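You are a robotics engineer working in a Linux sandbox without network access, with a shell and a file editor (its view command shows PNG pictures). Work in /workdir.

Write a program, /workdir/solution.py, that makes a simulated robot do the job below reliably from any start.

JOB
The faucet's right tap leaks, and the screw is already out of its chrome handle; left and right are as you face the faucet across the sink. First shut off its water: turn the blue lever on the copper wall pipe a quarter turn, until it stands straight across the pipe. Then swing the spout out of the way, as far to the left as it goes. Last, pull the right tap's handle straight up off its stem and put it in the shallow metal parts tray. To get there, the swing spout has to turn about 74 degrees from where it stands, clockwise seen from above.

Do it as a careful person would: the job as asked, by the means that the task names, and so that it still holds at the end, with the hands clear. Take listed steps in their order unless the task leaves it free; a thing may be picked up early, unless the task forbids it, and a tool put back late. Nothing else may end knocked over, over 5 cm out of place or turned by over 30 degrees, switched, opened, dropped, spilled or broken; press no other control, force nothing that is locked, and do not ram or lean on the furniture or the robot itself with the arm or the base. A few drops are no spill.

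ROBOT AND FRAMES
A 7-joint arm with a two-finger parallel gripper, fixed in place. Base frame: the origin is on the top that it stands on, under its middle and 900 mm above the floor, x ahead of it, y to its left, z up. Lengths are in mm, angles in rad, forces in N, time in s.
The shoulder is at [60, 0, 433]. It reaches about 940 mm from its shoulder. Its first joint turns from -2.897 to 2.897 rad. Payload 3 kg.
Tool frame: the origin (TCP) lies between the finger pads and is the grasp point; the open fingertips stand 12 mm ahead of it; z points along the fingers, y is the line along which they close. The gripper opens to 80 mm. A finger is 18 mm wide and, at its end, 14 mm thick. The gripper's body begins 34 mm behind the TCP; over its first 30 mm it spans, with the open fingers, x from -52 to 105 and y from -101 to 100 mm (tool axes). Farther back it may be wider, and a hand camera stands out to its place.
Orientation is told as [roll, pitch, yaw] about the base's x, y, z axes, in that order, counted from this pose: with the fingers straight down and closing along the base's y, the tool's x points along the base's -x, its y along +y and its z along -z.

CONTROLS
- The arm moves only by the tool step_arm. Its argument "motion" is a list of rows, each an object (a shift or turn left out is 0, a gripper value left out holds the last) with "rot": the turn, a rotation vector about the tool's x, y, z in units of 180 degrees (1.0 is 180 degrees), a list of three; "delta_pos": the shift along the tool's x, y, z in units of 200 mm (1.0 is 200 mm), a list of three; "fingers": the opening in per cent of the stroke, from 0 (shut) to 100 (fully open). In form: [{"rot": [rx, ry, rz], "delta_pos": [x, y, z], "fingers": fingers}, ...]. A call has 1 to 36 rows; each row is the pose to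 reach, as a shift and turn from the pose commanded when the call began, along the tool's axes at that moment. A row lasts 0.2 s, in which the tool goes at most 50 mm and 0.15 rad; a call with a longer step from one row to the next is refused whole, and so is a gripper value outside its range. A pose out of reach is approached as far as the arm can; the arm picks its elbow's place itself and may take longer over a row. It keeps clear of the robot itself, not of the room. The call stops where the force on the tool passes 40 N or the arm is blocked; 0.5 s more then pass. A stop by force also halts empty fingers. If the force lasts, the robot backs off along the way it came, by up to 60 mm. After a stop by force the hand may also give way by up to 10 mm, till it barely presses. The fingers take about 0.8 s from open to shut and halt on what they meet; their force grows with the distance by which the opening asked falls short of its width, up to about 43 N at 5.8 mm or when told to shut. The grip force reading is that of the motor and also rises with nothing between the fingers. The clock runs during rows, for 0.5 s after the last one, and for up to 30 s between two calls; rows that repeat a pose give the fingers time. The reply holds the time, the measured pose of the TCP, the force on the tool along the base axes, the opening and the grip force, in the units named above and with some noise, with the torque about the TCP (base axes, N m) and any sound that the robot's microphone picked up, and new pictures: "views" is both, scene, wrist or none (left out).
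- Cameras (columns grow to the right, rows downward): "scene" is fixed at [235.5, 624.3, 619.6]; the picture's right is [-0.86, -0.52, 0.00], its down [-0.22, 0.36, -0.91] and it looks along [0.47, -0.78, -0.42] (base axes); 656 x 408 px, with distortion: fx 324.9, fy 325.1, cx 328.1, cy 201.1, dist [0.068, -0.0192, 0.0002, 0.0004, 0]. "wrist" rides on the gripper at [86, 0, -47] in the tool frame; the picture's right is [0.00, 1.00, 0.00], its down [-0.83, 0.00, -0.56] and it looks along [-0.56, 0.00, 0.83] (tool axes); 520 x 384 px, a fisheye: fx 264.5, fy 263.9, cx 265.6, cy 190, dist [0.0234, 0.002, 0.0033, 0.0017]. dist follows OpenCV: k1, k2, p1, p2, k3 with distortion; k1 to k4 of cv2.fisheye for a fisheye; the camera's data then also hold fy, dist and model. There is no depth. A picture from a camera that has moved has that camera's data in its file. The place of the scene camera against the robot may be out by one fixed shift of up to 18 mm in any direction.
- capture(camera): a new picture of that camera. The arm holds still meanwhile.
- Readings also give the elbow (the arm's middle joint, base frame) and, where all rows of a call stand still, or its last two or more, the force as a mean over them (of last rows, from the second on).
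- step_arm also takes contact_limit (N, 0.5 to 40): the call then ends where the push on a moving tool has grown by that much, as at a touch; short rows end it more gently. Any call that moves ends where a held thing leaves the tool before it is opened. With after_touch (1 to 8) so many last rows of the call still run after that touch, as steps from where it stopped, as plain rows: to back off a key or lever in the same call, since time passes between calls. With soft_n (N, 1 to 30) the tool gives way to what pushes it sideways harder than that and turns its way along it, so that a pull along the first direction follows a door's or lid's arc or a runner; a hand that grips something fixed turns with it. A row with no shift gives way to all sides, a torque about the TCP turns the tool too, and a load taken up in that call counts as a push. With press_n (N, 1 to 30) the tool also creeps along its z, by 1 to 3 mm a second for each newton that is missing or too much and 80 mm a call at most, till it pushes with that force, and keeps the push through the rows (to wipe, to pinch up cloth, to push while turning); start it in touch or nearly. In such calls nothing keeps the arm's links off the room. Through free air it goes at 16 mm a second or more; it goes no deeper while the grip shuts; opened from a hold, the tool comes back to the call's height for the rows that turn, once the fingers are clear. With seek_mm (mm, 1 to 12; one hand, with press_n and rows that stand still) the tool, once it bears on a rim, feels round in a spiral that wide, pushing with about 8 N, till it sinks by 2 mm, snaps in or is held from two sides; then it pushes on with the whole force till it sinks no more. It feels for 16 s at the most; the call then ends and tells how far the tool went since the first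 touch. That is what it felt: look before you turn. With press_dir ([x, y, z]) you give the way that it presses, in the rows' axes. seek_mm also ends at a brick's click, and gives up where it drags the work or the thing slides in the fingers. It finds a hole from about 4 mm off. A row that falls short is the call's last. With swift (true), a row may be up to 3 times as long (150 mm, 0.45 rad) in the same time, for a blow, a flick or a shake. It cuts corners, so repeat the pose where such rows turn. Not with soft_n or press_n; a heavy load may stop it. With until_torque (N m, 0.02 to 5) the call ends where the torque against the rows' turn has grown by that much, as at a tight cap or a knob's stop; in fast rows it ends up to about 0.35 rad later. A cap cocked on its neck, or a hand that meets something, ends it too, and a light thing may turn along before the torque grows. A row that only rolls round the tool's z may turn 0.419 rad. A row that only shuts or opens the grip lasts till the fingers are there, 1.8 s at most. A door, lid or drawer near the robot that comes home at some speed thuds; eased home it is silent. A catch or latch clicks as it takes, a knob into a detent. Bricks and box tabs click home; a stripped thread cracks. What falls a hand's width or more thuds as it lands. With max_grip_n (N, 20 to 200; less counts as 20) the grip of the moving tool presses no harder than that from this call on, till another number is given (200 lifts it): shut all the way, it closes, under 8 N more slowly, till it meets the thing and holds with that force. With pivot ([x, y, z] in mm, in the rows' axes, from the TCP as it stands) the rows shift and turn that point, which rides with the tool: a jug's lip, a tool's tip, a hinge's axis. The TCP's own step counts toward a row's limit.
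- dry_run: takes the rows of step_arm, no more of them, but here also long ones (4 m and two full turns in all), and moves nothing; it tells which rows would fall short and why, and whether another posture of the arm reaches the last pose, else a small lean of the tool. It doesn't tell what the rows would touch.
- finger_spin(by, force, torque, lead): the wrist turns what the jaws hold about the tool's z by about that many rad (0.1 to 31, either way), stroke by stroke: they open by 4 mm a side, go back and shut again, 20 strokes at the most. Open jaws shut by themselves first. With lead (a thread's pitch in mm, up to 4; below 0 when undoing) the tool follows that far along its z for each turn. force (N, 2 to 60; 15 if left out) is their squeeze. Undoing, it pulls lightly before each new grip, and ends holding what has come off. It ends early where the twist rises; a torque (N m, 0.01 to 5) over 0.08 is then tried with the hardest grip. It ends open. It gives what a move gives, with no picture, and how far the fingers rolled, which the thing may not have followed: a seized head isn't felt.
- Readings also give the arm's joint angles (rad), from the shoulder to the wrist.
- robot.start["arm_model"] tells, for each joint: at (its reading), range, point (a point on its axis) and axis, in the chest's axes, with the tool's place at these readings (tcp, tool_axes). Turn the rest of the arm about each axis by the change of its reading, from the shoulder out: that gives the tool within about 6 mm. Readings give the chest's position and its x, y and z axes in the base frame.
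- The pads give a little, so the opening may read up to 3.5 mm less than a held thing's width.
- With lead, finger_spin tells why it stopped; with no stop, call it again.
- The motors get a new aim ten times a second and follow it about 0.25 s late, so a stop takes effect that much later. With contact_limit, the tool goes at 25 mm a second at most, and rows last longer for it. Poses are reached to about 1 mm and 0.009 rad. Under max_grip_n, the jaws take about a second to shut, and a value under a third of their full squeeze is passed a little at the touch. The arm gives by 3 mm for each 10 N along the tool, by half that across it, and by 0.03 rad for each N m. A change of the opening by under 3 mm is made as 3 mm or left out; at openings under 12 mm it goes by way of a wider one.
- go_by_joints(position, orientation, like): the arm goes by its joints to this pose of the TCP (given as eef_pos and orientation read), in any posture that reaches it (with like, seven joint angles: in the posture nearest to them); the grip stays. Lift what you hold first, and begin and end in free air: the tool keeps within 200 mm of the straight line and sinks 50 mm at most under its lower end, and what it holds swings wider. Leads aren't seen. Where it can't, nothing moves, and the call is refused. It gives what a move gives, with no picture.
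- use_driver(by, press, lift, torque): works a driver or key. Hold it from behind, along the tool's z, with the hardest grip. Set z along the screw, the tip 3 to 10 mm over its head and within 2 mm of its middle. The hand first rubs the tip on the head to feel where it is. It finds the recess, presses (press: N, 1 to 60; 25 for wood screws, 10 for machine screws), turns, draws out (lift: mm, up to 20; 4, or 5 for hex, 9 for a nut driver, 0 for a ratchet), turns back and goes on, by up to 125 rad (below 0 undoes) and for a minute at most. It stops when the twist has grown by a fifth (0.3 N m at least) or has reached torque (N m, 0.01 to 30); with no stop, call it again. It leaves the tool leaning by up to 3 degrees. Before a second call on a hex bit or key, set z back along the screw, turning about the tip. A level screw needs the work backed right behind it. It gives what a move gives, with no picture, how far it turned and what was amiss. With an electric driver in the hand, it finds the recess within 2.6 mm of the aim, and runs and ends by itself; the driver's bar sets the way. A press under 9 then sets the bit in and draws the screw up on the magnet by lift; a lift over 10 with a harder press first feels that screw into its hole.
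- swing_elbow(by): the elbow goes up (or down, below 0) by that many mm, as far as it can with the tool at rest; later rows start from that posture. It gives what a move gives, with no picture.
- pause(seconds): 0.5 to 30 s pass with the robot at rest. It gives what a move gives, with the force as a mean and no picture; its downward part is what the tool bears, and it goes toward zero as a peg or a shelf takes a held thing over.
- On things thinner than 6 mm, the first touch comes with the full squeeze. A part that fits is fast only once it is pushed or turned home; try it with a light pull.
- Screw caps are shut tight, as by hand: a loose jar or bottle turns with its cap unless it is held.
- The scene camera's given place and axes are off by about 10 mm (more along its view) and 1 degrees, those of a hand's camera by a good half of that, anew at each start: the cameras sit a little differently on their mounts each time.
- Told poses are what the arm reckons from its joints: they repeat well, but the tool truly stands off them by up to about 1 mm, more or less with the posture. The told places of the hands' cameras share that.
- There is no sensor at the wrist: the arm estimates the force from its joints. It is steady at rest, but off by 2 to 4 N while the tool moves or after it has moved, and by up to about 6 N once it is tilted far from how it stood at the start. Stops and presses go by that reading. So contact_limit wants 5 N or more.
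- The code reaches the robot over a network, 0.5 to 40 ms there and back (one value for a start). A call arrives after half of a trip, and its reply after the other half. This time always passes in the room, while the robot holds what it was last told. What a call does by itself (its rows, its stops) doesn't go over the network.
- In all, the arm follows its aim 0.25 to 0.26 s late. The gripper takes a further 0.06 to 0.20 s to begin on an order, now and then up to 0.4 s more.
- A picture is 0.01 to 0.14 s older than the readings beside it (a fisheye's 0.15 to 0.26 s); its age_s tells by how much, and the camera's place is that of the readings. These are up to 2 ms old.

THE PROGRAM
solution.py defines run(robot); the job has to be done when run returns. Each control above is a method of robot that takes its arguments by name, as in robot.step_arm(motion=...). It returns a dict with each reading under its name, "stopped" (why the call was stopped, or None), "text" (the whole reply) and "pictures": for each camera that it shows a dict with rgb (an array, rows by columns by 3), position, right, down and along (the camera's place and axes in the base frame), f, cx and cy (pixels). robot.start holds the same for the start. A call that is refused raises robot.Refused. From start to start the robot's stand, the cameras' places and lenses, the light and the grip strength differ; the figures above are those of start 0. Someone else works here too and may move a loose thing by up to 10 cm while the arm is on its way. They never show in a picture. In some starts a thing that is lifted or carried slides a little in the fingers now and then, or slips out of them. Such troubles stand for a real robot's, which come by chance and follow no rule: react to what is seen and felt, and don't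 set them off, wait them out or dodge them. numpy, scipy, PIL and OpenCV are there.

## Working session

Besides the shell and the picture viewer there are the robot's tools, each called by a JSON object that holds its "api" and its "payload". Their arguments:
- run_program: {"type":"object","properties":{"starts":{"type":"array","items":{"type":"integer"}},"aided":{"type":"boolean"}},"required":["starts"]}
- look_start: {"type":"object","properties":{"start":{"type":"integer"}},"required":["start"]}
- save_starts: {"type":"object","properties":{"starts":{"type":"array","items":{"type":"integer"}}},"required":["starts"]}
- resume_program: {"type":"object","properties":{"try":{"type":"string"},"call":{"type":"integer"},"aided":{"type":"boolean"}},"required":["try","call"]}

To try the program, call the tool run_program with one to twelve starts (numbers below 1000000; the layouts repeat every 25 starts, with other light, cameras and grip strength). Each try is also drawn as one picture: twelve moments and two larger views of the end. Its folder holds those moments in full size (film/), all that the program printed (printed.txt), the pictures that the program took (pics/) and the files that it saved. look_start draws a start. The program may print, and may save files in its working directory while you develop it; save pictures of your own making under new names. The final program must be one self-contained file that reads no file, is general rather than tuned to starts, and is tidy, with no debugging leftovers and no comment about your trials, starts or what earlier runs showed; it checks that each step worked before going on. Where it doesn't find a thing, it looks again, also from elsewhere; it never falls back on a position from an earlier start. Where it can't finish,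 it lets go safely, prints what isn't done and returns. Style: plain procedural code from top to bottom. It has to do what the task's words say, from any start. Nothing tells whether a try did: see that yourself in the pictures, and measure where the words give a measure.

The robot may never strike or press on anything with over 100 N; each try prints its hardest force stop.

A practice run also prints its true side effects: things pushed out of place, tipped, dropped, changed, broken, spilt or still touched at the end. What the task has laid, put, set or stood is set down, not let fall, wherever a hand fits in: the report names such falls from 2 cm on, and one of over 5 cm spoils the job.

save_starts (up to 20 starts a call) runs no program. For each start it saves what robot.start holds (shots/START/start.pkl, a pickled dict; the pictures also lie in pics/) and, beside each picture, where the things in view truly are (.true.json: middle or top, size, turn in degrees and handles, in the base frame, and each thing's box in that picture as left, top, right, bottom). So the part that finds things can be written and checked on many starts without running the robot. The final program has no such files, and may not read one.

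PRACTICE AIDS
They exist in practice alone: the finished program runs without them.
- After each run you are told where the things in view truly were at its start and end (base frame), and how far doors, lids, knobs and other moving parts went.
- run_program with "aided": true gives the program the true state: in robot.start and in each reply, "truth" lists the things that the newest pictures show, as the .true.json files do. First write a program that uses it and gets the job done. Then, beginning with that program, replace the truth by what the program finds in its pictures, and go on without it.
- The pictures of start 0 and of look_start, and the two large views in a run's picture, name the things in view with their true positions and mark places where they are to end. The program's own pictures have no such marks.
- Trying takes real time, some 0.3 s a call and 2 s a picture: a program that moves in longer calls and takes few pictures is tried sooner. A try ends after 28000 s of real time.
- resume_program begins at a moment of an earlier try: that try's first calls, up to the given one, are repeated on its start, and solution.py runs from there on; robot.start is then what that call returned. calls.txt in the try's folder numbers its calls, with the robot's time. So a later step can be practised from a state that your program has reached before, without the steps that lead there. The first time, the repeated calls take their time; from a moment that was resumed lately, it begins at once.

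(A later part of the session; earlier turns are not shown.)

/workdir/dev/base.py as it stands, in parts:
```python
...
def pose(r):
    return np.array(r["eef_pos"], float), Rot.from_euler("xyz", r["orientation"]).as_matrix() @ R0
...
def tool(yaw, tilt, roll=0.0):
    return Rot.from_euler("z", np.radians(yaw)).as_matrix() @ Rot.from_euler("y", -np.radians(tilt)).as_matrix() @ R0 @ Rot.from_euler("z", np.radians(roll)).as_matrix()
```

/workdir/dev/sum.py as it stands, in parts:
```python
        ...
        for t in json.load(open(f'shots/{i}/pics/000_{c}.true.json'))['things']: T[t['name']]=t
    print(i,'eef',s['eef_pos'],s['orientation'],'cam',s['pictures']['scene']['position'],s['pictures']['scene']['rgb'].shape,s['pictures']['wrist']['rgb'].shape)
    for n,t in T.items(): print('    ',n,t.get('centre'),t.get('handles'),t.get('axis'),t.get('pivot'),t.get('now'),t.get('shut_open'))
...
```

View /workdir/dev/a.png

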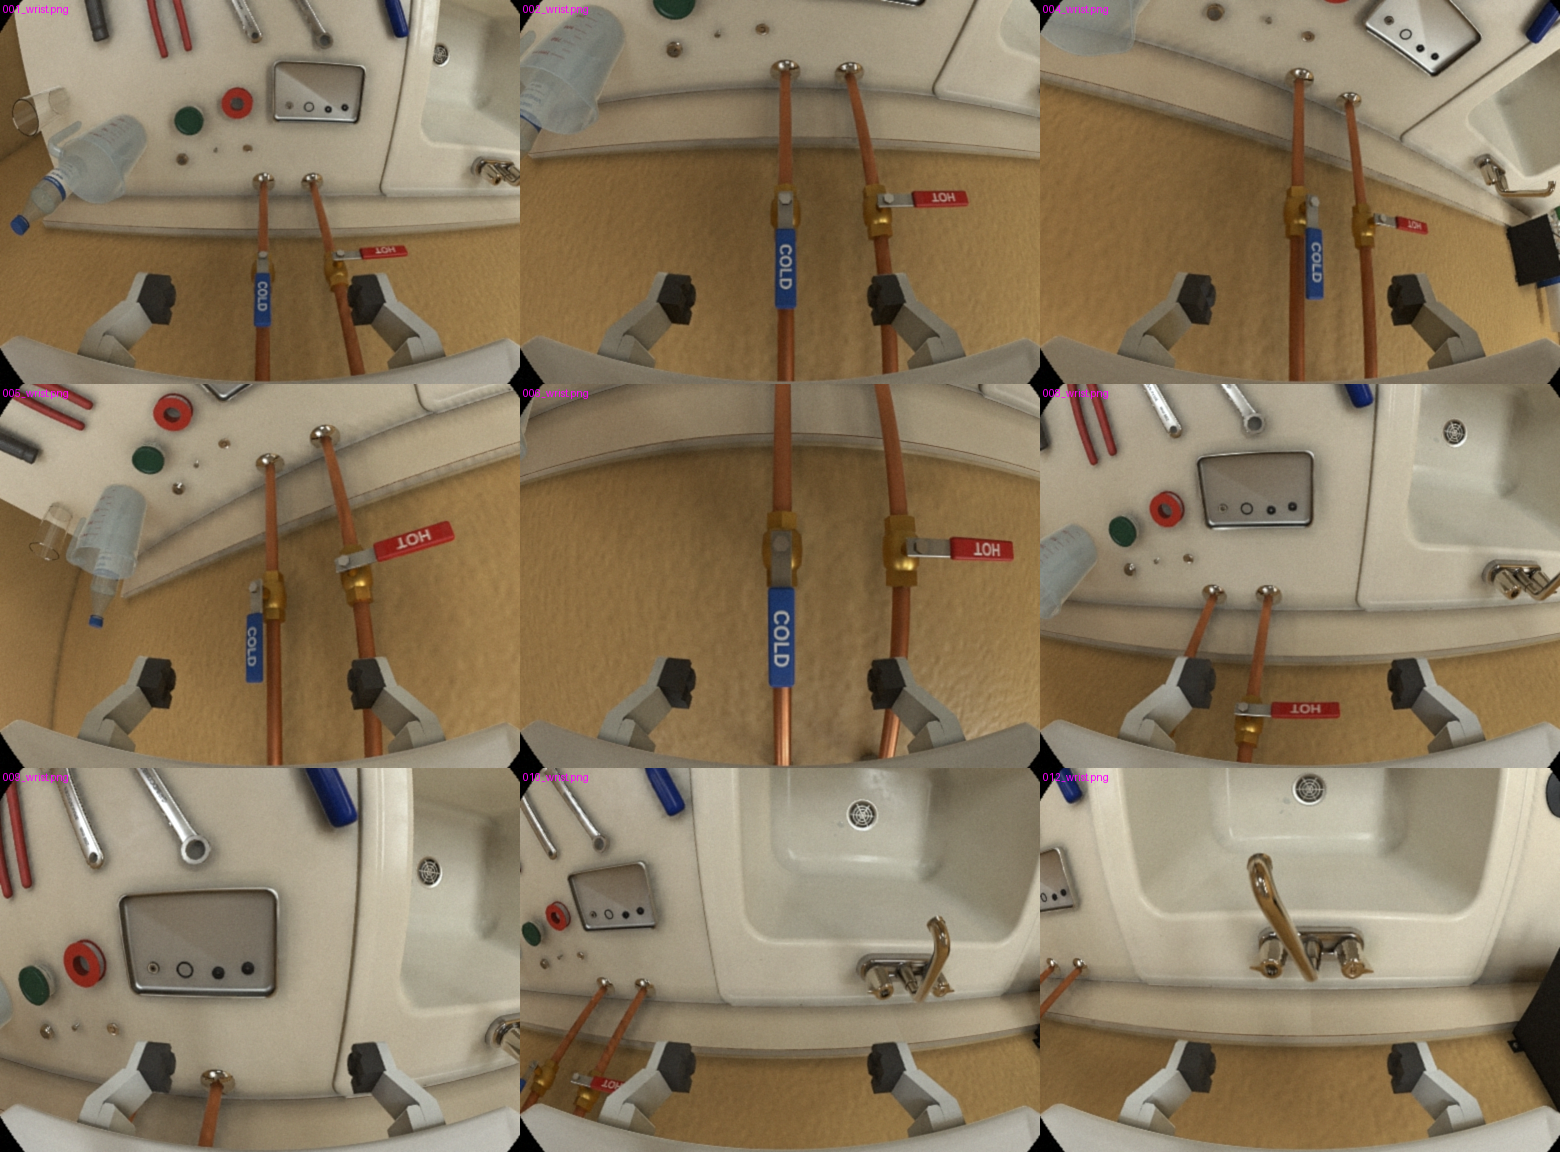

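View /workdir/dev/b.png

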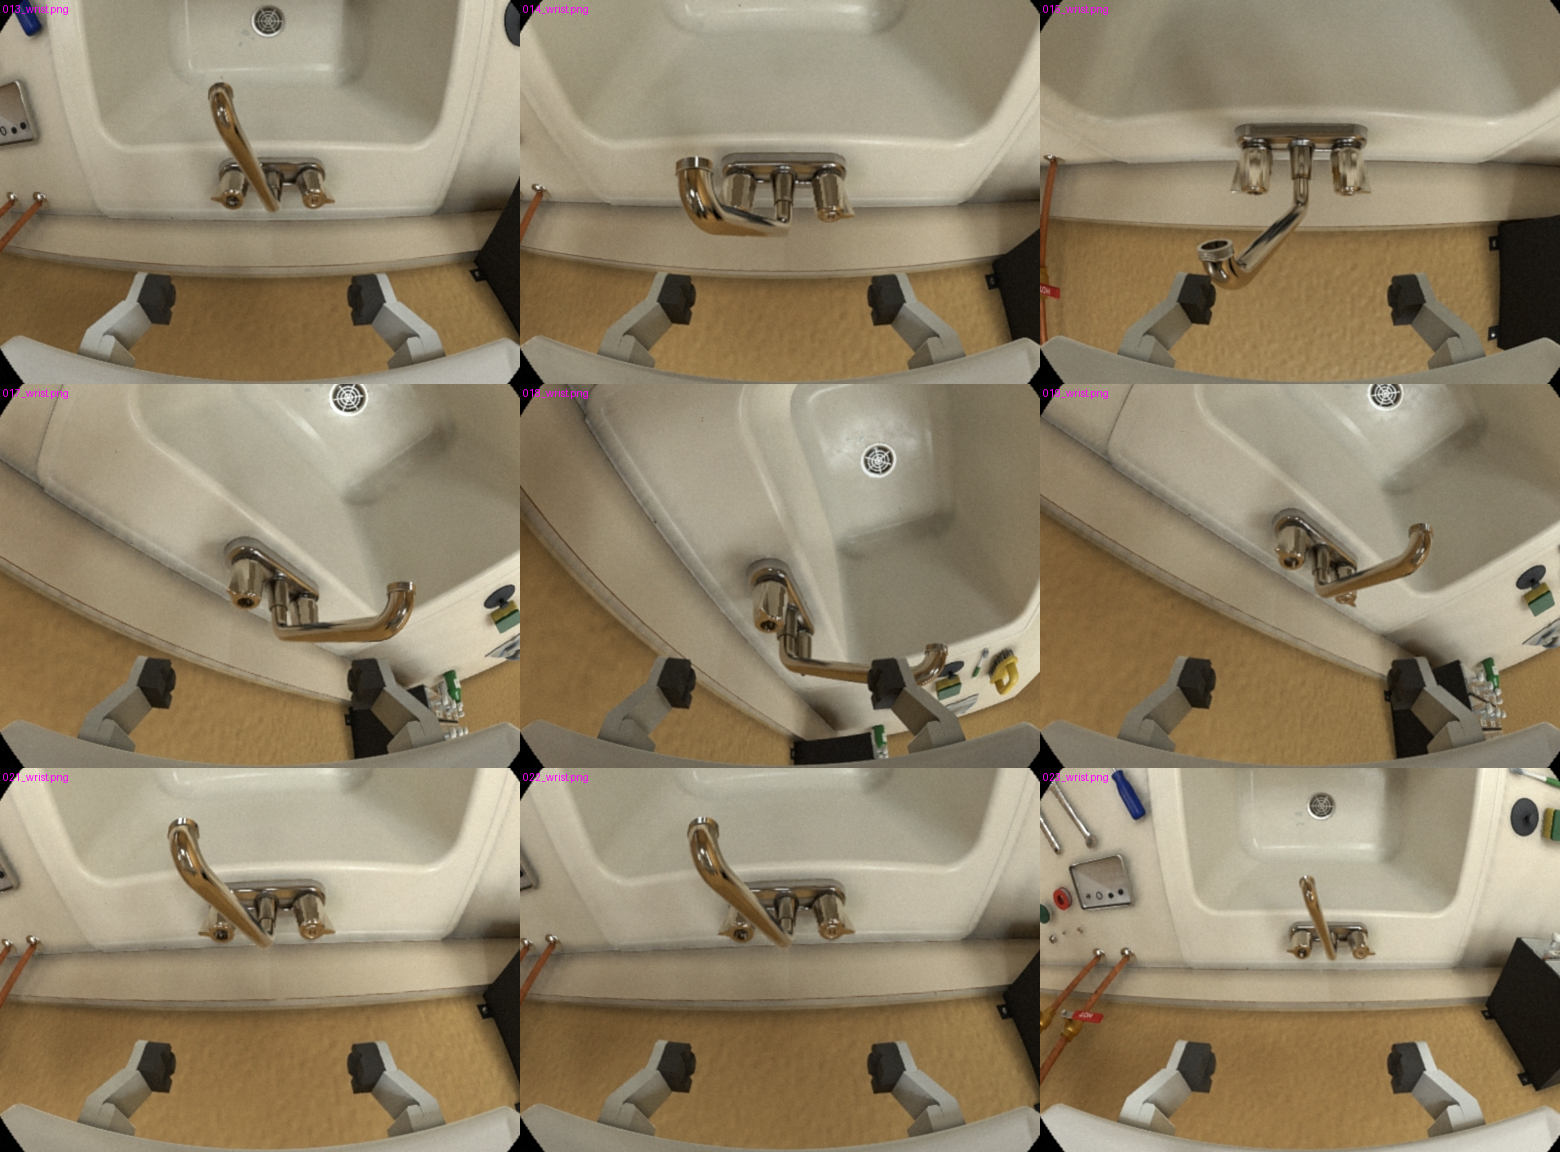

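```bash
cd /workdir && cat > dev/cam.py <<'E'
import numpy as np, cv2, pickle, json
from PIL import Image
def Kof(c): return np.array([[c['f'],0,c['cx']],[0,c.get('fy',c['f']),c['cy']],[0,0,1.0]])
def axes(c): return np.array([c['right'],c['down'],c['along']],float)
def project(c,P):
    P=np.asarray(P,float); Q=(P.reshape(-1,3)-np.asarray(c['position']))@axes(c).T
    d=np.asarray(c['dist'],float)
    r=np.hypot(Q[:,0],Q[:,1])+1e-9
    if c['model']=='fisheye':
        th=np.arctan2(r,Q[:,2]); t2=th*th
        s=th*(1+t2*(d[0]+t2*(d[1]+t2*(d[2]+t2*d[3]))))/r
        x,y=Q[:,0]*s,Q[:,1]*s
    else:
        x,y=Q[:,0]/Q[:,2],Q[:,1]/Q[:,2]; r2=x*x+y*y; k=1+d[0]*r2+d[1]*r2*r2
        x,y=x*k+2*d[2]*x*y+d[3]*(r2+2*x*x),y*k+d[2]*(r2+2*y*y)+2*d[3]*x*y
    return np.stack([c['f']*x+c['cx'],c['fy']*y+c['cy']],-1).reshape(P.shape[:-1]+(2,))
def rays(c,uv):
    uv=np.asarray(uv,float).reshape(-1,1,2)
    if c['model']=='fisheye': n=cv2.fisheye.undistortPoints(uv,Kof(c),np.asarray(c['dist'],float))
    else: n=cv2.undistortPoints(uv,Kof(c),np.asarray(c['dist'],float))
    d=np.c_[n.reshape(-1,2),np.ones(len(n))]@axes(c)
    return d/np.linalg.norm(d,axis=1,keepdims=True)
def tri(obs):
    A=np.zeros((3,3));b=np.zeros(3)
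    for c,uv in obs:
        d=rays(c,uv)[0];M=np.eye(3)-np.outer(d,d);A+=M;b+=M@np.asarray(c['position'])
    P=np.linalg.solve(A,b)
    return P,[np.round(project(c,P)-uv,1).tolist() for c,uv in obs]
def load(path):
    c=json.load(open(path+'.json')); c['rgb']=np.array(Image.open(path+'.png').convert('RGB'))
    for k in ('position','right','down','along','dist'): c[k]=np.array(c[k],float)
    return c
def ortho(c,O,a,b,ra,rb,res):
    A=np.arange(ra[0],ra[1],res);B=np.arange(rb[0],rb[1],res)
    P=np.asarray(O,float)+A[None,:,None]*np.asarray(a,float)+B[:,None,None]*np.asarray(b,float)
    uv=project(c,P).astype(np.float32)
    return cv2.remap(c['rgb'],uv[...,0],uv[...,1],cv2.INTER_CUBIC)
def grid(im,ra,rb,res,step):
    im=im.copy()
    for a in np.arange(np.ceil(ra[0]/step)*step,ra[1],step):
        x=int((a-ra[0])/res); im[:,x]=im[:,x]*0.6+np.array([0,255,255])*0.4; cv2.putText(im,str(int(a)),(x+1,10),0,0.33,(0,0,255),1)
    for b in np.arange(np.ceil(rb[0]/step)*step,rb[1],step):
        y=int((b-rb[0])/res); im[y]=im[y]*0.6+np.array([0,255,255])*0.4; cv2.putText(im,str(int(b)),(1,y-1),0,0.33,(0,0,255),1)
    return im
E
cat > dev/t1.py <<'E'
import sys; sys.path.insert(0,'dev')
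from cam import *
d='runs/004_start4/pics/'
L=lambda n: load(d+f'{n:03d}_wrist')
ims=[]
ra,rb=(-110,110),(-130,20)
for n in (15,14):
    ims.append(grid(ortho(L(n),(650,450,0),(0,-1,0),(0,0,-1),ra,rb,0.25),ra,rb,0.25,20))
top=np.hstack(ims)
s=np.radians(17); dirv=(-np.cos(s),-np.sin(s),0)
ims=[]
ra,rb=(-40,180),(-180,-30)
for n in (17,19):
    ims.append(grid(ortho(L(n),(650,450,0),dirv,(0,0,-1),ra,rb,0.25),ra,rb,0.25,20))
Image.fromarray(np.vstack([top,np.hstack(ims)])).save('dev/a.png')
ims=[]
ra,rb=(-60,140),(-350,-190)
for n in (6,2):
    ims.append(grid(ortho(L(n),(674,-120,0),(0,-1,0),(0,0,-1),(-160,40),rb,0.25),(-160,40),rb,0.25,20))
top=np.hstack(ims)
ims=[]
for n,z in ((9,0),(13,76)):
    O=(0,0,z)
    ra=(-160,40) if z==0 else (-550,-350); rb=(-660,-500) if z==0 else (-730,-570)
    ims.append(grid(ortho(L(n),O,(0,-1,0),(-1,0,0),ra,rb,0.25),ra,rb,0.25,20))
Image.fromarray(np.vstack([top,np.hstack(ims)])).save('dev/b.png')
print('cold foot',tri([(L(1),(263,180)),(L(2),(266,68)),(L(4),(260,76)),(L(5),(270,77))]))
print('hot foot',tri([(L(1),(312,180)),(L(2),(329,70)),(L(4),(310,99)),(L(5),(324,51))]))
print('bolt',tri([(L(1),(263,256)),(L(2),(265,199)),(L(4),(274,202)),(L(5),(256,204)),(L(6),(261,160))]))
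print('tip',tri([(L(1),(263,326)),(L(2),(266,308)),(L(4),(275,298)),(L(5),(254,297)),(L(6),(261,302))]))
print('drain',tri([(L(10),(342,47)),(L(12),(269,21)),(L(18),(358,76)),(L(9),(429,104))]))
E
python3 dev/t1.py
```

```text
cold foot (array([ 707.9241718 , -122.27767674,   14.80079014]), [[0.6, 0.8], [-0.7, -0.5], [0.6, -0.9], [0.1, 0.6]])
hot foot (array([705.58598144, -28.97581372,  18.55481008]), [[-0.2, 0.9], [0.6, -0.3], [0.4, -0.9], [-0.0, 0.4]])
bolt (array([ 675.71961245, -122.28247423,  236.40856824]), [[-0.7, 0.9], [0.3, 0.9], [0.8, -0.1], [-0.8, 0.3], [1.2, -2.8]])
tip (array([ 675.60229214, -122.26133132,  327.99705181]), [[-1.4, -0.0], [-0.6, 0.1], [1.3, 0.3], [0.4, 0.5], [1.1, -1.3]])
drain (array([ 444.89065319,  446.07703819, -338.39297095]), [[1.9, -0.0], [0.4, -1.8], [-3.4, -6.0], [3.7, 1.0]])
```

View /workdir/dev/a.png

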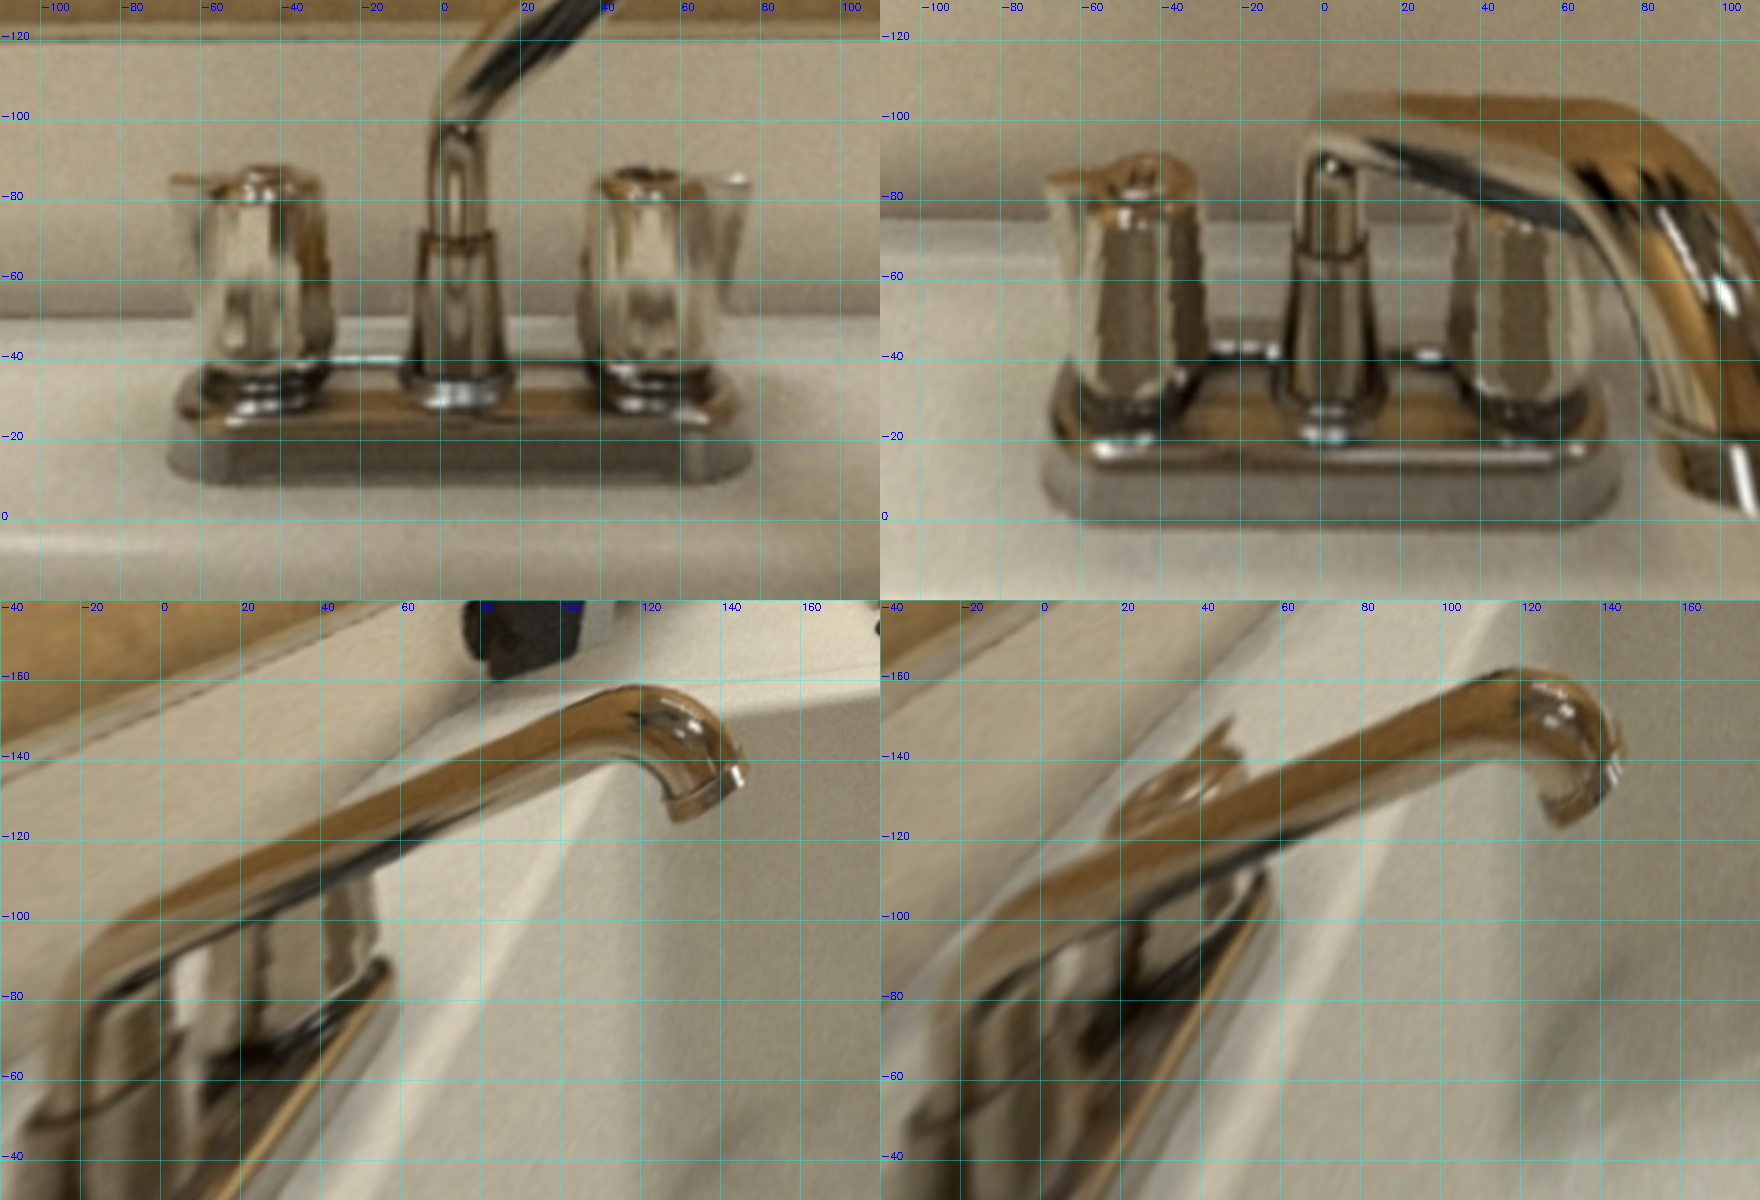

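View /workdir/dev/b.png

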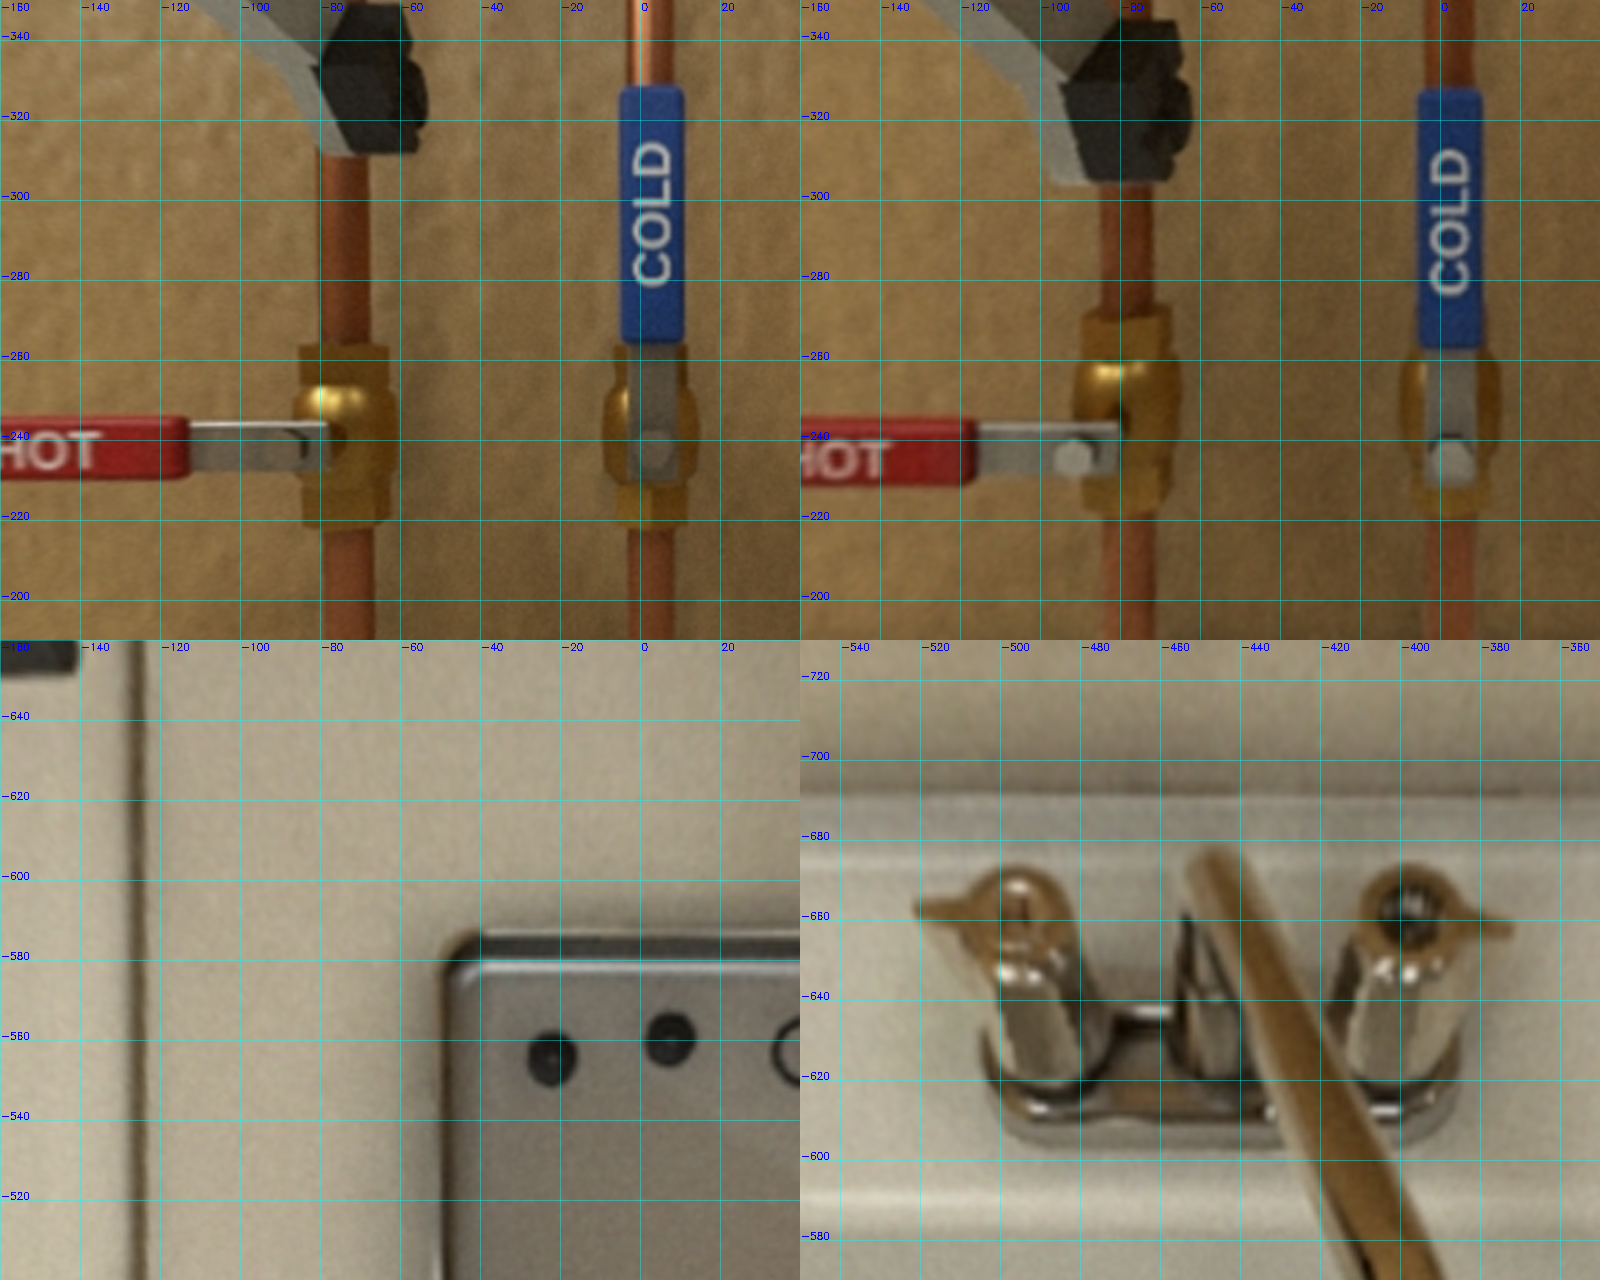

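```bash
cd /workdir && cat > dev/t2.py <<'E'
import sys; sys.path.insert(0,'dev')
from cam import *
from base import *
ims=[]
for i in range(25):
    s=pickle.load(open(f'shots/{i}/start.pkl','rb'))
    p,R=pose(s); c=s['pictures']['wrist']
    if i<8: print(i,np.round(R.T@(c['position']-p),1),np.round(R.T@c['along'],3),np.round(R.T@c['right'],3),c['f'],c['fy'],c['cx'],c['cy'],c['dist'],c['age_s'])
    c=s['pictures']['scene']
    if i in (0,6,12,11,1,17):
        if i in (0,1): a=R@np.array([1,0,0.]); ra=(-130,150)
        elif i==6: a=R@np.array([1,0,0.]); ra=(-130,150)
        elif i==12: a=R@np.array([1,0,0.]); ra=(-130,150)
        else: a=R@np.array([0,1,0.]); ra=(-140,140)
        rb=(-250,30)
        ims.append(grid(ortho(c,p,a,R[:,2],ra,rb,0.5),ra,rb,0.5,40))
Image.fromarray(np.vstack([np.hstack(ims[:3]),np.hstack(ims[3:])])).save('dev/a.png')
d='runs/004_start4/pics/'
L=lambda n: load(d+f'{n:03d}_wrist')
E
python3 dev/t2.py; python3 -c "import torch" ; python3 -c "import cv2,scipy,numpy;print(cv2.__version__,scipy.__version__,numpy.__version__, hasattr(cv2,'SIFT_create'))"; pip list 2>/dev/null | head -40
```

```text
0 [ 84.5   0.2 -48. ] [-0.564  0.     0.825] [0.001 1.    0.   ] 264.5 263.9 265.6 190.0 [0.0234 0.002  0.0033 0.0017] 0.195
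1 [ 85.8  -1.  -48.3] [-0.563 -0.001  0.826] [-0.001  1.     0.001] 264.5 263.9 265.6 190.0 [0.0234 0.002  0.0033 0.0017] 0.218
2 [ 85.8  -0.9 -48.4] [-0.562  0.001  0.827] [ 0.001  1.    -0.001] 264.5 263.9 265.6 190.0 [0.0234 0.002  0.0033 0.0017] 0.213
3 [ 86.2  -1.1 -48.5] [-0.563  0.     0.827] [0.001 1.    0.001] 264.5 263.9 265.6 190.0 [0.0234 0.002  0.0033 0.0017] 0.199
4 [ 84.4   0.1 -47.9] [-0.562  0.     0.827] [-0.001  1.    -0.001] 264.5 263.9 265.6 190.0 [0.0234 0.002  0.0033 0.0017] 0.207
5 [ 85.6   1.3 -48.1] [-0.561  0.001  0.828] [-0.001  1.    -0.002] 264.5 263.9 265.6 190.0 [0.0234 0.002  0.0033 0.0017] 0.169
6 [ 84.8  -0.  -48.3] [-0.563  0.001  0.827] [0.002 1.    0.001] 264.5 263.9 265.6 190.0 [0.0234 0.002  0.0033 0.0017] 0.204
7 [ 84.8   0.7 -48.3] [-0.561 -0.001  0.828] [-0.     1.     0.001] 264.5 263.9 265.6 190.0 [0.0234 0.002  0.0033 0.0017] 0.171
4.12.0 1.16.1 2.3.5 TrueTraceback (most recent call last):
  File "<string>", line 1, in <module>
    import torch
ModuleNotFoundError: No module named 'torch'
```

View /workdir/dev/a.png

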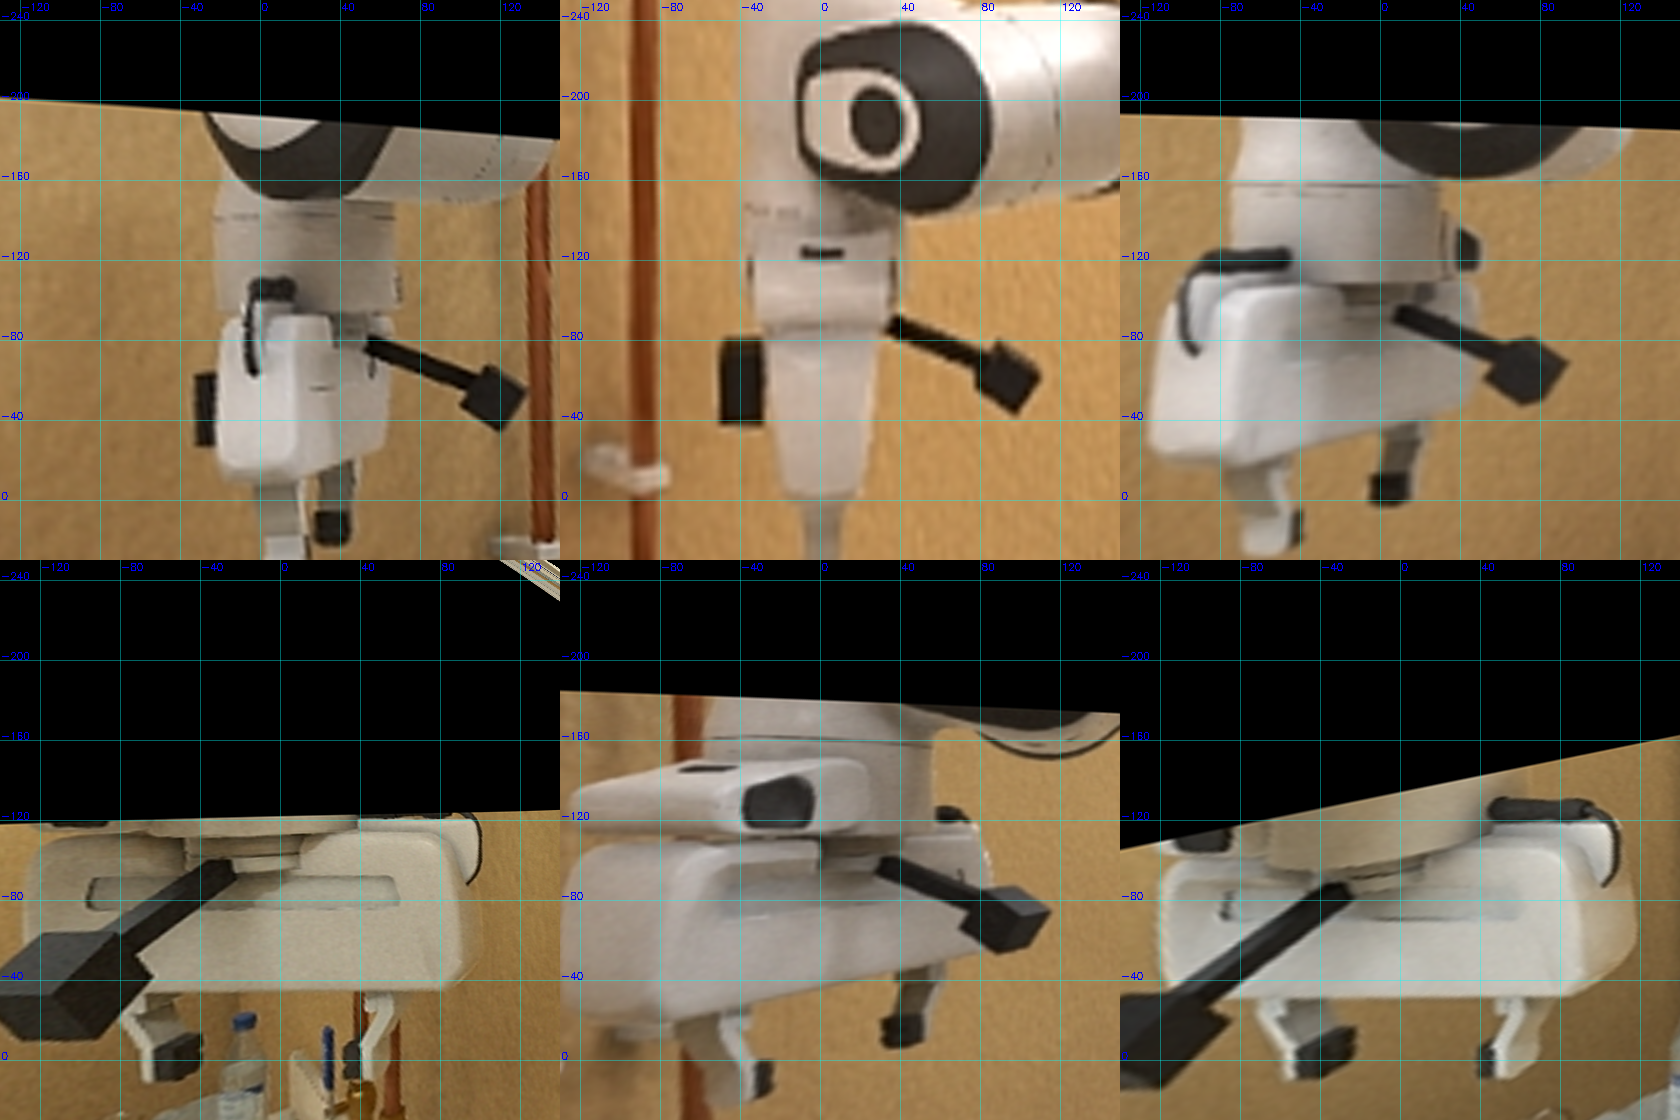

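```bash
cd /workdir && cat > dev/kin.py <<'E'
import sys; sys.path.insert(0,'dev')
import pickle,numpy as np
from base import *
from scipy.optimize import least_squares
s0=pickle.load(open('shots/0/start.pkl','rb')); AM=s0['arm_model']
LO,HI=np.array(AM['range']).T
def fk(q,all_=False):
    R=np.eye(3);t=np.array([0,0,433.]);pts=[]
    for a,p,d in zip(AM['axis'],AM['point'],np.array(q)-AM['at']):
        a=np.array(a)/np.linalg.norm(a);p=np.array(p)
        pts.append(R@p+t)
        Q=Rot.from_rotvec(a*d).as_matrix()
        t=t+R@(p-Q@p);R=R@Q
    T=R@np.array(AM['tool_axes']).T; P=R@np.array(AM['tcp'])+t
    return (P,T,pts) if all_ else (P,T)
def ik(P,T,q0=None,w=None):
    if q0 is None:
        az=np.arctan2(P[1],P[0]-60); yaw=np.arctan2(-T[1,0],-T[0,0]); q0=np.array([az,0.3,0,1.9,0,0.8,np.clip((az-yaw+np.pi+0.8)%(2*np.pi)-np.pi-0.8,-3.5,2)])
    w=np.array([0,0,1,0,0,0,0])*0.5+0.02 if w is None else w
    def f(q):
        p,R=fk(q); return np.r_[(p-P),300*Rot.from_matrix(R.T@T).as_rotvec(),w*(q-q0)]
    r=least_squares(f,np.clip(q0,LO+1e-3,HI-1e-3),bounds=(LO,HI))
    return r.x,np.linalg.norm(r.fun[:6])
ST={0:((672,-177),-45),1:((141,778),45),2:((283,637),45),4:((650,450),0)}
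def room(k,u,n,z):
    (x,y),h=ST[k];h=np.radians(h);f=np.array([np.cos(h),np.sin(h),0]);r=np.array([np.sin(h),-np.cos(h),0])
    return np.array([x,y,z])+u*r-n*f
if __name__=='__main__':
    np.set_printoptions(precision=2,suppress=True,linewidth=150)
    def show(name,u,n,z,yaw,tilt,roll=0):
        print(name,(u,n,z,yaw,tilt,roll))
        for k in ST:
            q,e=ik(room(k,u,n,z),tool(ST[k][1]+yaw,tilt,roll)); print('   ',k,q,round(e,1))
    show('lever',555,-24,315,0,40); show('lever end',655,-24,245,0,40); show('lever pre',555,60,400,0,40)
    show('lever',555,-24,315,0,30);show('lever pre',555,60,380,0,30)
    show('spout',50,110,140,0,15);show('spout end',-90,70,140,0,15)
    show('handle',55,0,58,90,25);show('handle',55,0,58,60,25);show('handle',55,0,58,45,30);show('handle up',55,0,140,60,25)
    show('tray',470,150,35,60,25);show('tray',470,150,35,90,25);show('tray',470,150,35,0,25)
E
python3 dev/kin.py
```

```text
lever (555, -24, 315, 0, 40, 0)
    0 [-1.12  0.28  0.    2.15  1.38  0.22 -1.63] 0.0
    1 [ 0.38  0.33  0.16  2.24 -0.83 -0.16  0.6 ] 0.0
    2 [ 0.44  0.4   0.    1.99  1.21  0.23 -1.47] 0.0
    4 [-0.04  0.29  0.    2.15  1.51  0.02 -1.54] 0.0
lever end (655, -24, 245, 0, 40, 0)
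    0 [-1.3   0.52  0.    1.94  1.43  0.32 -1.83] 0.0
    1 [ 0.32  0.57  0.    2.03 -1.23 -0.31  0.85] 0.0
    2 [ 0.29  0.64  0.    1.76  1.27  0.33 -1.65] 0.0
    4 [-0.56  0.6   0.    1.96 -1.49 -0.35  1.04] 0.0
lever pre (555, 60, 400, 0, 40, 0)
    0 [-1.21 -0.09 -0.    2.43  1.07  0.31 -1.39] 0.0
    1 [ 0.78 -0.09 -0.    2.53  0.72  0.01 -0.73] 0.0
    2 [ 0.37  0.05  0.    2.27  1.01  0.31 -1.32] 0.0
    4 [-0.09 -0.12 -0.    2.53  0.93  0.07 -1.  ] 0.0
lever (555, -24, 315, 0, 30, 0)
    0 [-1.16  0.27  0.    2.18  0.75  0.27 -1.05] 0.0
    1 [ 0.72  0.27  0.    2.24  0.31  0.11 -0.36] 0.0
    2 [ 0.41  0.4   0.    2.    0.63  0.32 -0.94] 0.0
    4 [-0.12  0.25  0.    2.26  0.5   0.13 -0.6 ] 0.0
lever pre (555, 60, 380, 0, 30, 0)
    0 [-1.24 -0.05 -0.    2.42  0.65  0.37 -1.02] 0.0
    1 [ 0.69 -0.07 -0.    2.5   0.24  0.2  -0.32] 0.0
    2 [ 0.34  0.09  0.    2.25  0.6   0.39 -0.96] 0.0
    4 [-0.17 -0.1  -0.    2.52  0.39  0.22 -0.53] 0.0
spout (50, 110, 140, 0, 15, 0)
    0 [-0.36  0.48 -0.    2.35 -0.97  0.13  1.38] 0.0
    1 [ 1.51  0.73 -0.    1.85 -0.46  0.4   1.14] 0.0
    2 [ 1.17  0.53 -0.    2.26 -0.75  0.14  1.12] 0.0
    4 [ 0.68  0.65 -0.    2.01 -0.55  0.32  1.19] 0.0
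spout end (-90, 70, 140, 0, 15, 0)
    0 [-0.11  0.66 -0.    2.   -0.53  0.32  1.16] 0.0
    1 [ 1.64  1.1  -0.    1.13 -0.29  0.75  1.05] 0.0
    2 [ 1.4   0.72 -0.    1.89 -0.44  0.35  1.02] 0.0
    4 [ 0.83  0.95 -0.    1.43 -0.34  0.61  1.09] 0.0
handle (55, 0, 58, 90, 25, 0)
    0 [-0.38  0.85  0.    1.87  1.05  0.46 -2.13] 0.0
    1 [ 1.38  1.13  0.    1.33  0.73  0.55 -1.59] 0.0
    2 [ 1.12  0.92  0.    1.71  0.9   0.53 -2.02] 0.0
    4 [ 0.57  1.03  0.    1.52  0.84  0.5  -1.73] 0.0
handle (55, 0, 58, 60, 25, 0)
    0 [-0.89  0.95  0.4   2.02 -0.5  -0.07 -0.45] 0.0
    1 [ 1.44  1.11  0.    1.44  0.72  0.24 -1.06] 0.0
    2 [ 1.2   0.91  0.    1.77  1.2   0.27 -1.78] 0.0
    4 [ 0.64  1.02  0.    1.59  0.95  0.2  -1.31] 0.0
handle (55, 0, 58, 45, 30, 0)
    0 [-0.55  0.94  0.    1.99 -0.84 -0.36  0.32] 0.0
    1 [ 1.48  1.13  0.01  1.46  0.87  0.05 -0.94] 0.0
    2 [ 0.75  1.02  0.24  1.83 -0.94 -0.17  0.23] 0.0
    4 [ 0.37  1.07  0.14  1.69 -0.55 -0.11  0.18] 0.0
handle up (55, 0, 140, 60, 25, 0)
    0 [-0.31  0.63  0.    2.04  1.19  0.25 -1.71] 0.0
    1 [ 1.43  0.91  0.    1.58  0.61  0.29 -0.96] 0.0
    2 [ 1.18  0.71  0.    1.91  1.01  0.3  -1.59] 0.0
    4 [ 0.62  0.82  0.    1.74  0.78  0.25 -1.15] 0.0
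tray (470, 150, 35, 60, 25, 0)
    0 [-1.19  0.69  0.    2.3   1.36  0.44 -2.77] 0.0
    1 [ 0.85  0.71 -0.    2.25  1.76  0.37 -2.71] 0.0
    2 [ 0.39  0.75  0.    2.16  1.21  0.46 -2.6 ] 0.0
    4 [-0.04  0.69 -0.    2.29  1.72  0.39 -2.77] 0.0
tray (470, 150, 35, 90, 25, 0)
    0 [-1.22  0.7   0.    2.26  0.85  0.54 -2.81] 0.0
    1 [ 0.8   0.71  0.    2.24  1.21  0.47 -2.72] 0.0
    2 [ 0.35  0.77  0.    2.1   0.74  0.6  -2.69] 0.0
    4 [-0.08  0.7   0.    2.28  1.16  0.48 -2.78] 0.0
tray (470, 150, 35, 0, 25, 0)
    0 [-1.65  0.88  0.35  2.54 -0.   -0.58 -0.68] 6.2
    1 [ 0.91  0.83 -0.05  2.49 -0.   -0.58  0.09] 12.4
    2 [ 0.26  0.86  0.    2.38 -0.43 -0.53 -0.1 ] 0.0
    4 [-0.11  0.81  0.05  2.53 -0.   -0.58 -0.09] 19.7
```

```bash
cd /workdir && cat > dev/ba.py <<'E'
import sys; sys.path.insert(0,'dev')
from cam import *
from base import *
from scipy.optimize import least_squares
def corr(c,x):
    A=axes(c); d=dict(c); d['position']=np.asarray(c['position'])+x[:3]@A
    A=Rot.from_rotvec(x[3:6]).as_matrix().T@A
    d['right'],d['down'],d['along']=A; return d
def feats(c):
    g=cv2.cvtColor(c['rgb'],cv2.COLOR_RGB2GRAY); g=cv2.resize(g,None,fx=2,fy=2,interpolation=cv2.INTER_CUBIC)
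    m=np.ones(g.shape,np.uint8); m[510:]=0
    k,d=cv2.SIFT_create(contrastThreshold=0.02,enable_precise_upscale=True).detectAndCompute(g,m)
    return (np.array([p.pt for p in k])+0.5)/2-0.5,d
def calib(C,verbose=True):
    F=[feats(c) for c in C]; obs=[]
    for i in range(len(C)):
        for j in range(i):
            b=np.asarray(C[i]['position'])-C[j]['position']
            if np.linalg.norm(b)<40: continue
            ms=[m for m,n in cv2.BFMatcher().knnMatch(F[i][1],F[j][1],k=2) if m.distance<0.7*n.distance]
            if len(ms)<8: continue
            obs.append((i,j,F[i][0][[m.queryIdx for m in ms]],F[j][0][[m.trainIdx for m in ms]]))
    loc=[(i,j,rays(C[i],a)@axes(C[i]).T,rays(C[j],b)@axes(C[j]).T) for i,j,a,b in obs]
    def res(x):
        D=[corr(c,x) for c in C]; out=[]
        for i,j,a,b in loc:
            a=a@axes(D[i]);b=b@axes(D[j]);t=D[i]['position']-D[j]['position'];t=t/np.linalg.norm(t)
            n1=np.cross(t,a);n2=np.cross(t,b)
            out.append(264*(n1*b).sum(1)/np.sqrt((n1**2).sum(1)+(n2**2).sum(1)))
        return np.concatenate(out)
    x=np.zeros(6)
    for sc in (3,1,0.4):
        r=least_squares(res,x,loss='cauchy',f_scale=sc,x_scale=[1,1,1,.003,.003,.003]);x=r.x
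    if verbose: print(len(r.fun),'med',np.median(abs(res(np.zeros(6)))),np.median(abs(r.fun)),np.round(x[:3],2),np.round(np.degrees(x[3:]),2))
    return x
if __name__=='__main__':
    import glob
    fs=sorted(glob.glob('runs/004_start4/pics/*wrist.png'))
    C=[load(f[:-4]) for f in fs]
    x=calib(C); calib(C[:9]); calib(C[9:]); calib(C[:5])
    d='runs/004_start4/pics/'
    L=lambda n: corr(load(d+f'{n:03d}_wrist'),x)
    print('cold foot',tri([(L(1),(263,180)),(L(2),(266,68)),(L(4),(260,76)),(L(5),(270,77))]))
    print('hot foot',tri([(L(1),(312,180)),(L(2),(329,70)),(L(4),(310,99)),(L(5),(324,51))]))
    print('bolt',tri([(L(1),(263,256)),(L(2),(265,199)),(L(4),(274,202)),(L(5),(256,204)),(L(6),(261,160))]))
    print('tip',tri([(L(1),(263,326)),(L(2),(266,308)),(L(4),(275,298)),(L(5),(254,297)),(L(6),(261,302))]))
    print('drain',tri([(L(10),(342,47)),(L(12),(269,21)),(L(18),(358,76)),(L(9),(429,104))]))
    np.save('dev/x4.npy',x)
E
time python3 dev/ba.py
```

```text
3160 med 5.17294290778187 4.483710967663207 [  3.09  -3.69 -15.76] [0.5  0.06 0.06]
1073 med 5.019680887225549 3.7354140074198288 [  2.51  -2.69 -15.91] [0.64 0.09 0.09]
1009 med 2.6614433431223983 2.6422758292210786 [  1.64 -18.28  -7.35] [-2.15 -0.08 -0.11]
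340 med 2.430929608322593 1.7708961619740835 [  2.21  -2.55 -14.48] [0.59 0.15 0.12]
cold foot (array([ 709.74914685, -118.75126681,   -8.41378736]), [[0.6, -0.1], [-0.8, 0.3], [-0.1, 0.2], [-0.1, -0.3]])
hot foot (array([706.73482957, -18.67162901,  -3.50016121]), [[-0.0, -0.0], [0.1, 0.5], [-0.2, 0.2], [-0.3, -0.7]])
bolt (array([ 676.16613536, -118.89786007,  230.45506094]), [[-0.5, -0.3], [0.3, 0.9], [-0.5, 0.6], [-0.6, -0.4], [1.6, -0.9]])
tip (array([ 675.29207599, -118.91900963,  329.25471106]), [[-1.1, -1.0], [-0.5, -0.1], [0.3, 1.0], [0.2, 1.1], [1.6, -1.4]])
drain (array([ 429.12735488,  449.08194279, -338.85211261]), [[0.2, 0.4], [-0.1, -0.7], [-0.6, -0.1], [0.2, -0.2]])
real	0m9.848s
user	0m12.544s
sys	0m0.881s
```

```bash
cd /workdir && cat > dev/t3.py <<'E'
import sys; sys.path.insert(0,'dev')
from ba import *
x=np.load('dev/x4.npy')
d='runs/004_start4/pics/'
L=lambda n: corr(load(d+f'{n:03d}_wrist'),x)
# horizontal lines along y: rays in the plane y=const -> profile lines in (x,z)
im=np.full((900,1000,3),255,np.uint8)
def P(x,z): return (int((x-500)*3),int(700-z*3))
out=[]
for n,y0 in ((1,-220),(2,-220),(6,-220),(8,100),(10,250),(13,320),(14,320),(15,320)):
    c=L(n)
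    X,Z=np.meshgrid(500+np.arange(1000)/3,(700-np.arange(900))/3)
    acc=0
    for dy in range(-20,21,5):
        uv=project(c,np.stack([X,np.full_like(X,y0+dy),Z],-1)).astype(np.float32)
        acc=acc+cv2.remap(c['rgb'],uv[...,0],uv[...,1],cv2.INTER_CUBIC).astype(np.float32)
    g=np.log(acc.mean(2)+10); g=cv2.GaussianBlur(g,(0,0),1.5)
    e=np.hypot(cv2.Sobel(g,cv2.CV_32F,1,0),cv2.Sobel(g,cv2.CV_32F,0,1))
    out.append(np.clip(e/0.06,0,1))
e=(255*(1-np.mean(out,0))).astype(np.uint8)
e=cv2.cvtColor(e,cv2.COLOR_GRAY2RGB)
Image.fromarray(grid(e,(500,833),(-233.3,66),1/3,20)).save('dev/a.png')
print('pipe dirs')
for n,uv in ((2,(267,340)),(4,(257,340)),(5,(274,340)),(1,(262,350))):
    c=L(n); r=rays(c,uv)[0]; print(n,c['position'],r)
A=[];b=[]
for n,uv in ((2,(267,340)),(4,(257,340)),(5,(274,340)),(1,(262,350))):
    c=L(n); r=rays(c,uv)[0]; m=np.array([r[1],-r[0]]);m/=np.linalg.norm(m);A.append(m);b.append(m@c['position'][:2])
print(np.linalg.lstsq(A,b)[0])
E
python3 dev/t3.py
```

```text
pipe dirs
2 [ 448.30248367 -118.37112472  332.11138951] [0.99428528 0.0024407  0.10672783]
4 [ 460.89446922 -253.74819009  341.98843512] [0.87561332 0.47210872 0.10205224]
5 [469.74000866  38.60618352 342.02318285] [ 0.82993262 -0.54751439  0.10695719]
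1 [ 423.08447418 -115.10744987  458.55875537] [ 0.92814553 -0.01292604 -0.371993  ]
[ 709.55110628 -118.93385458]
```

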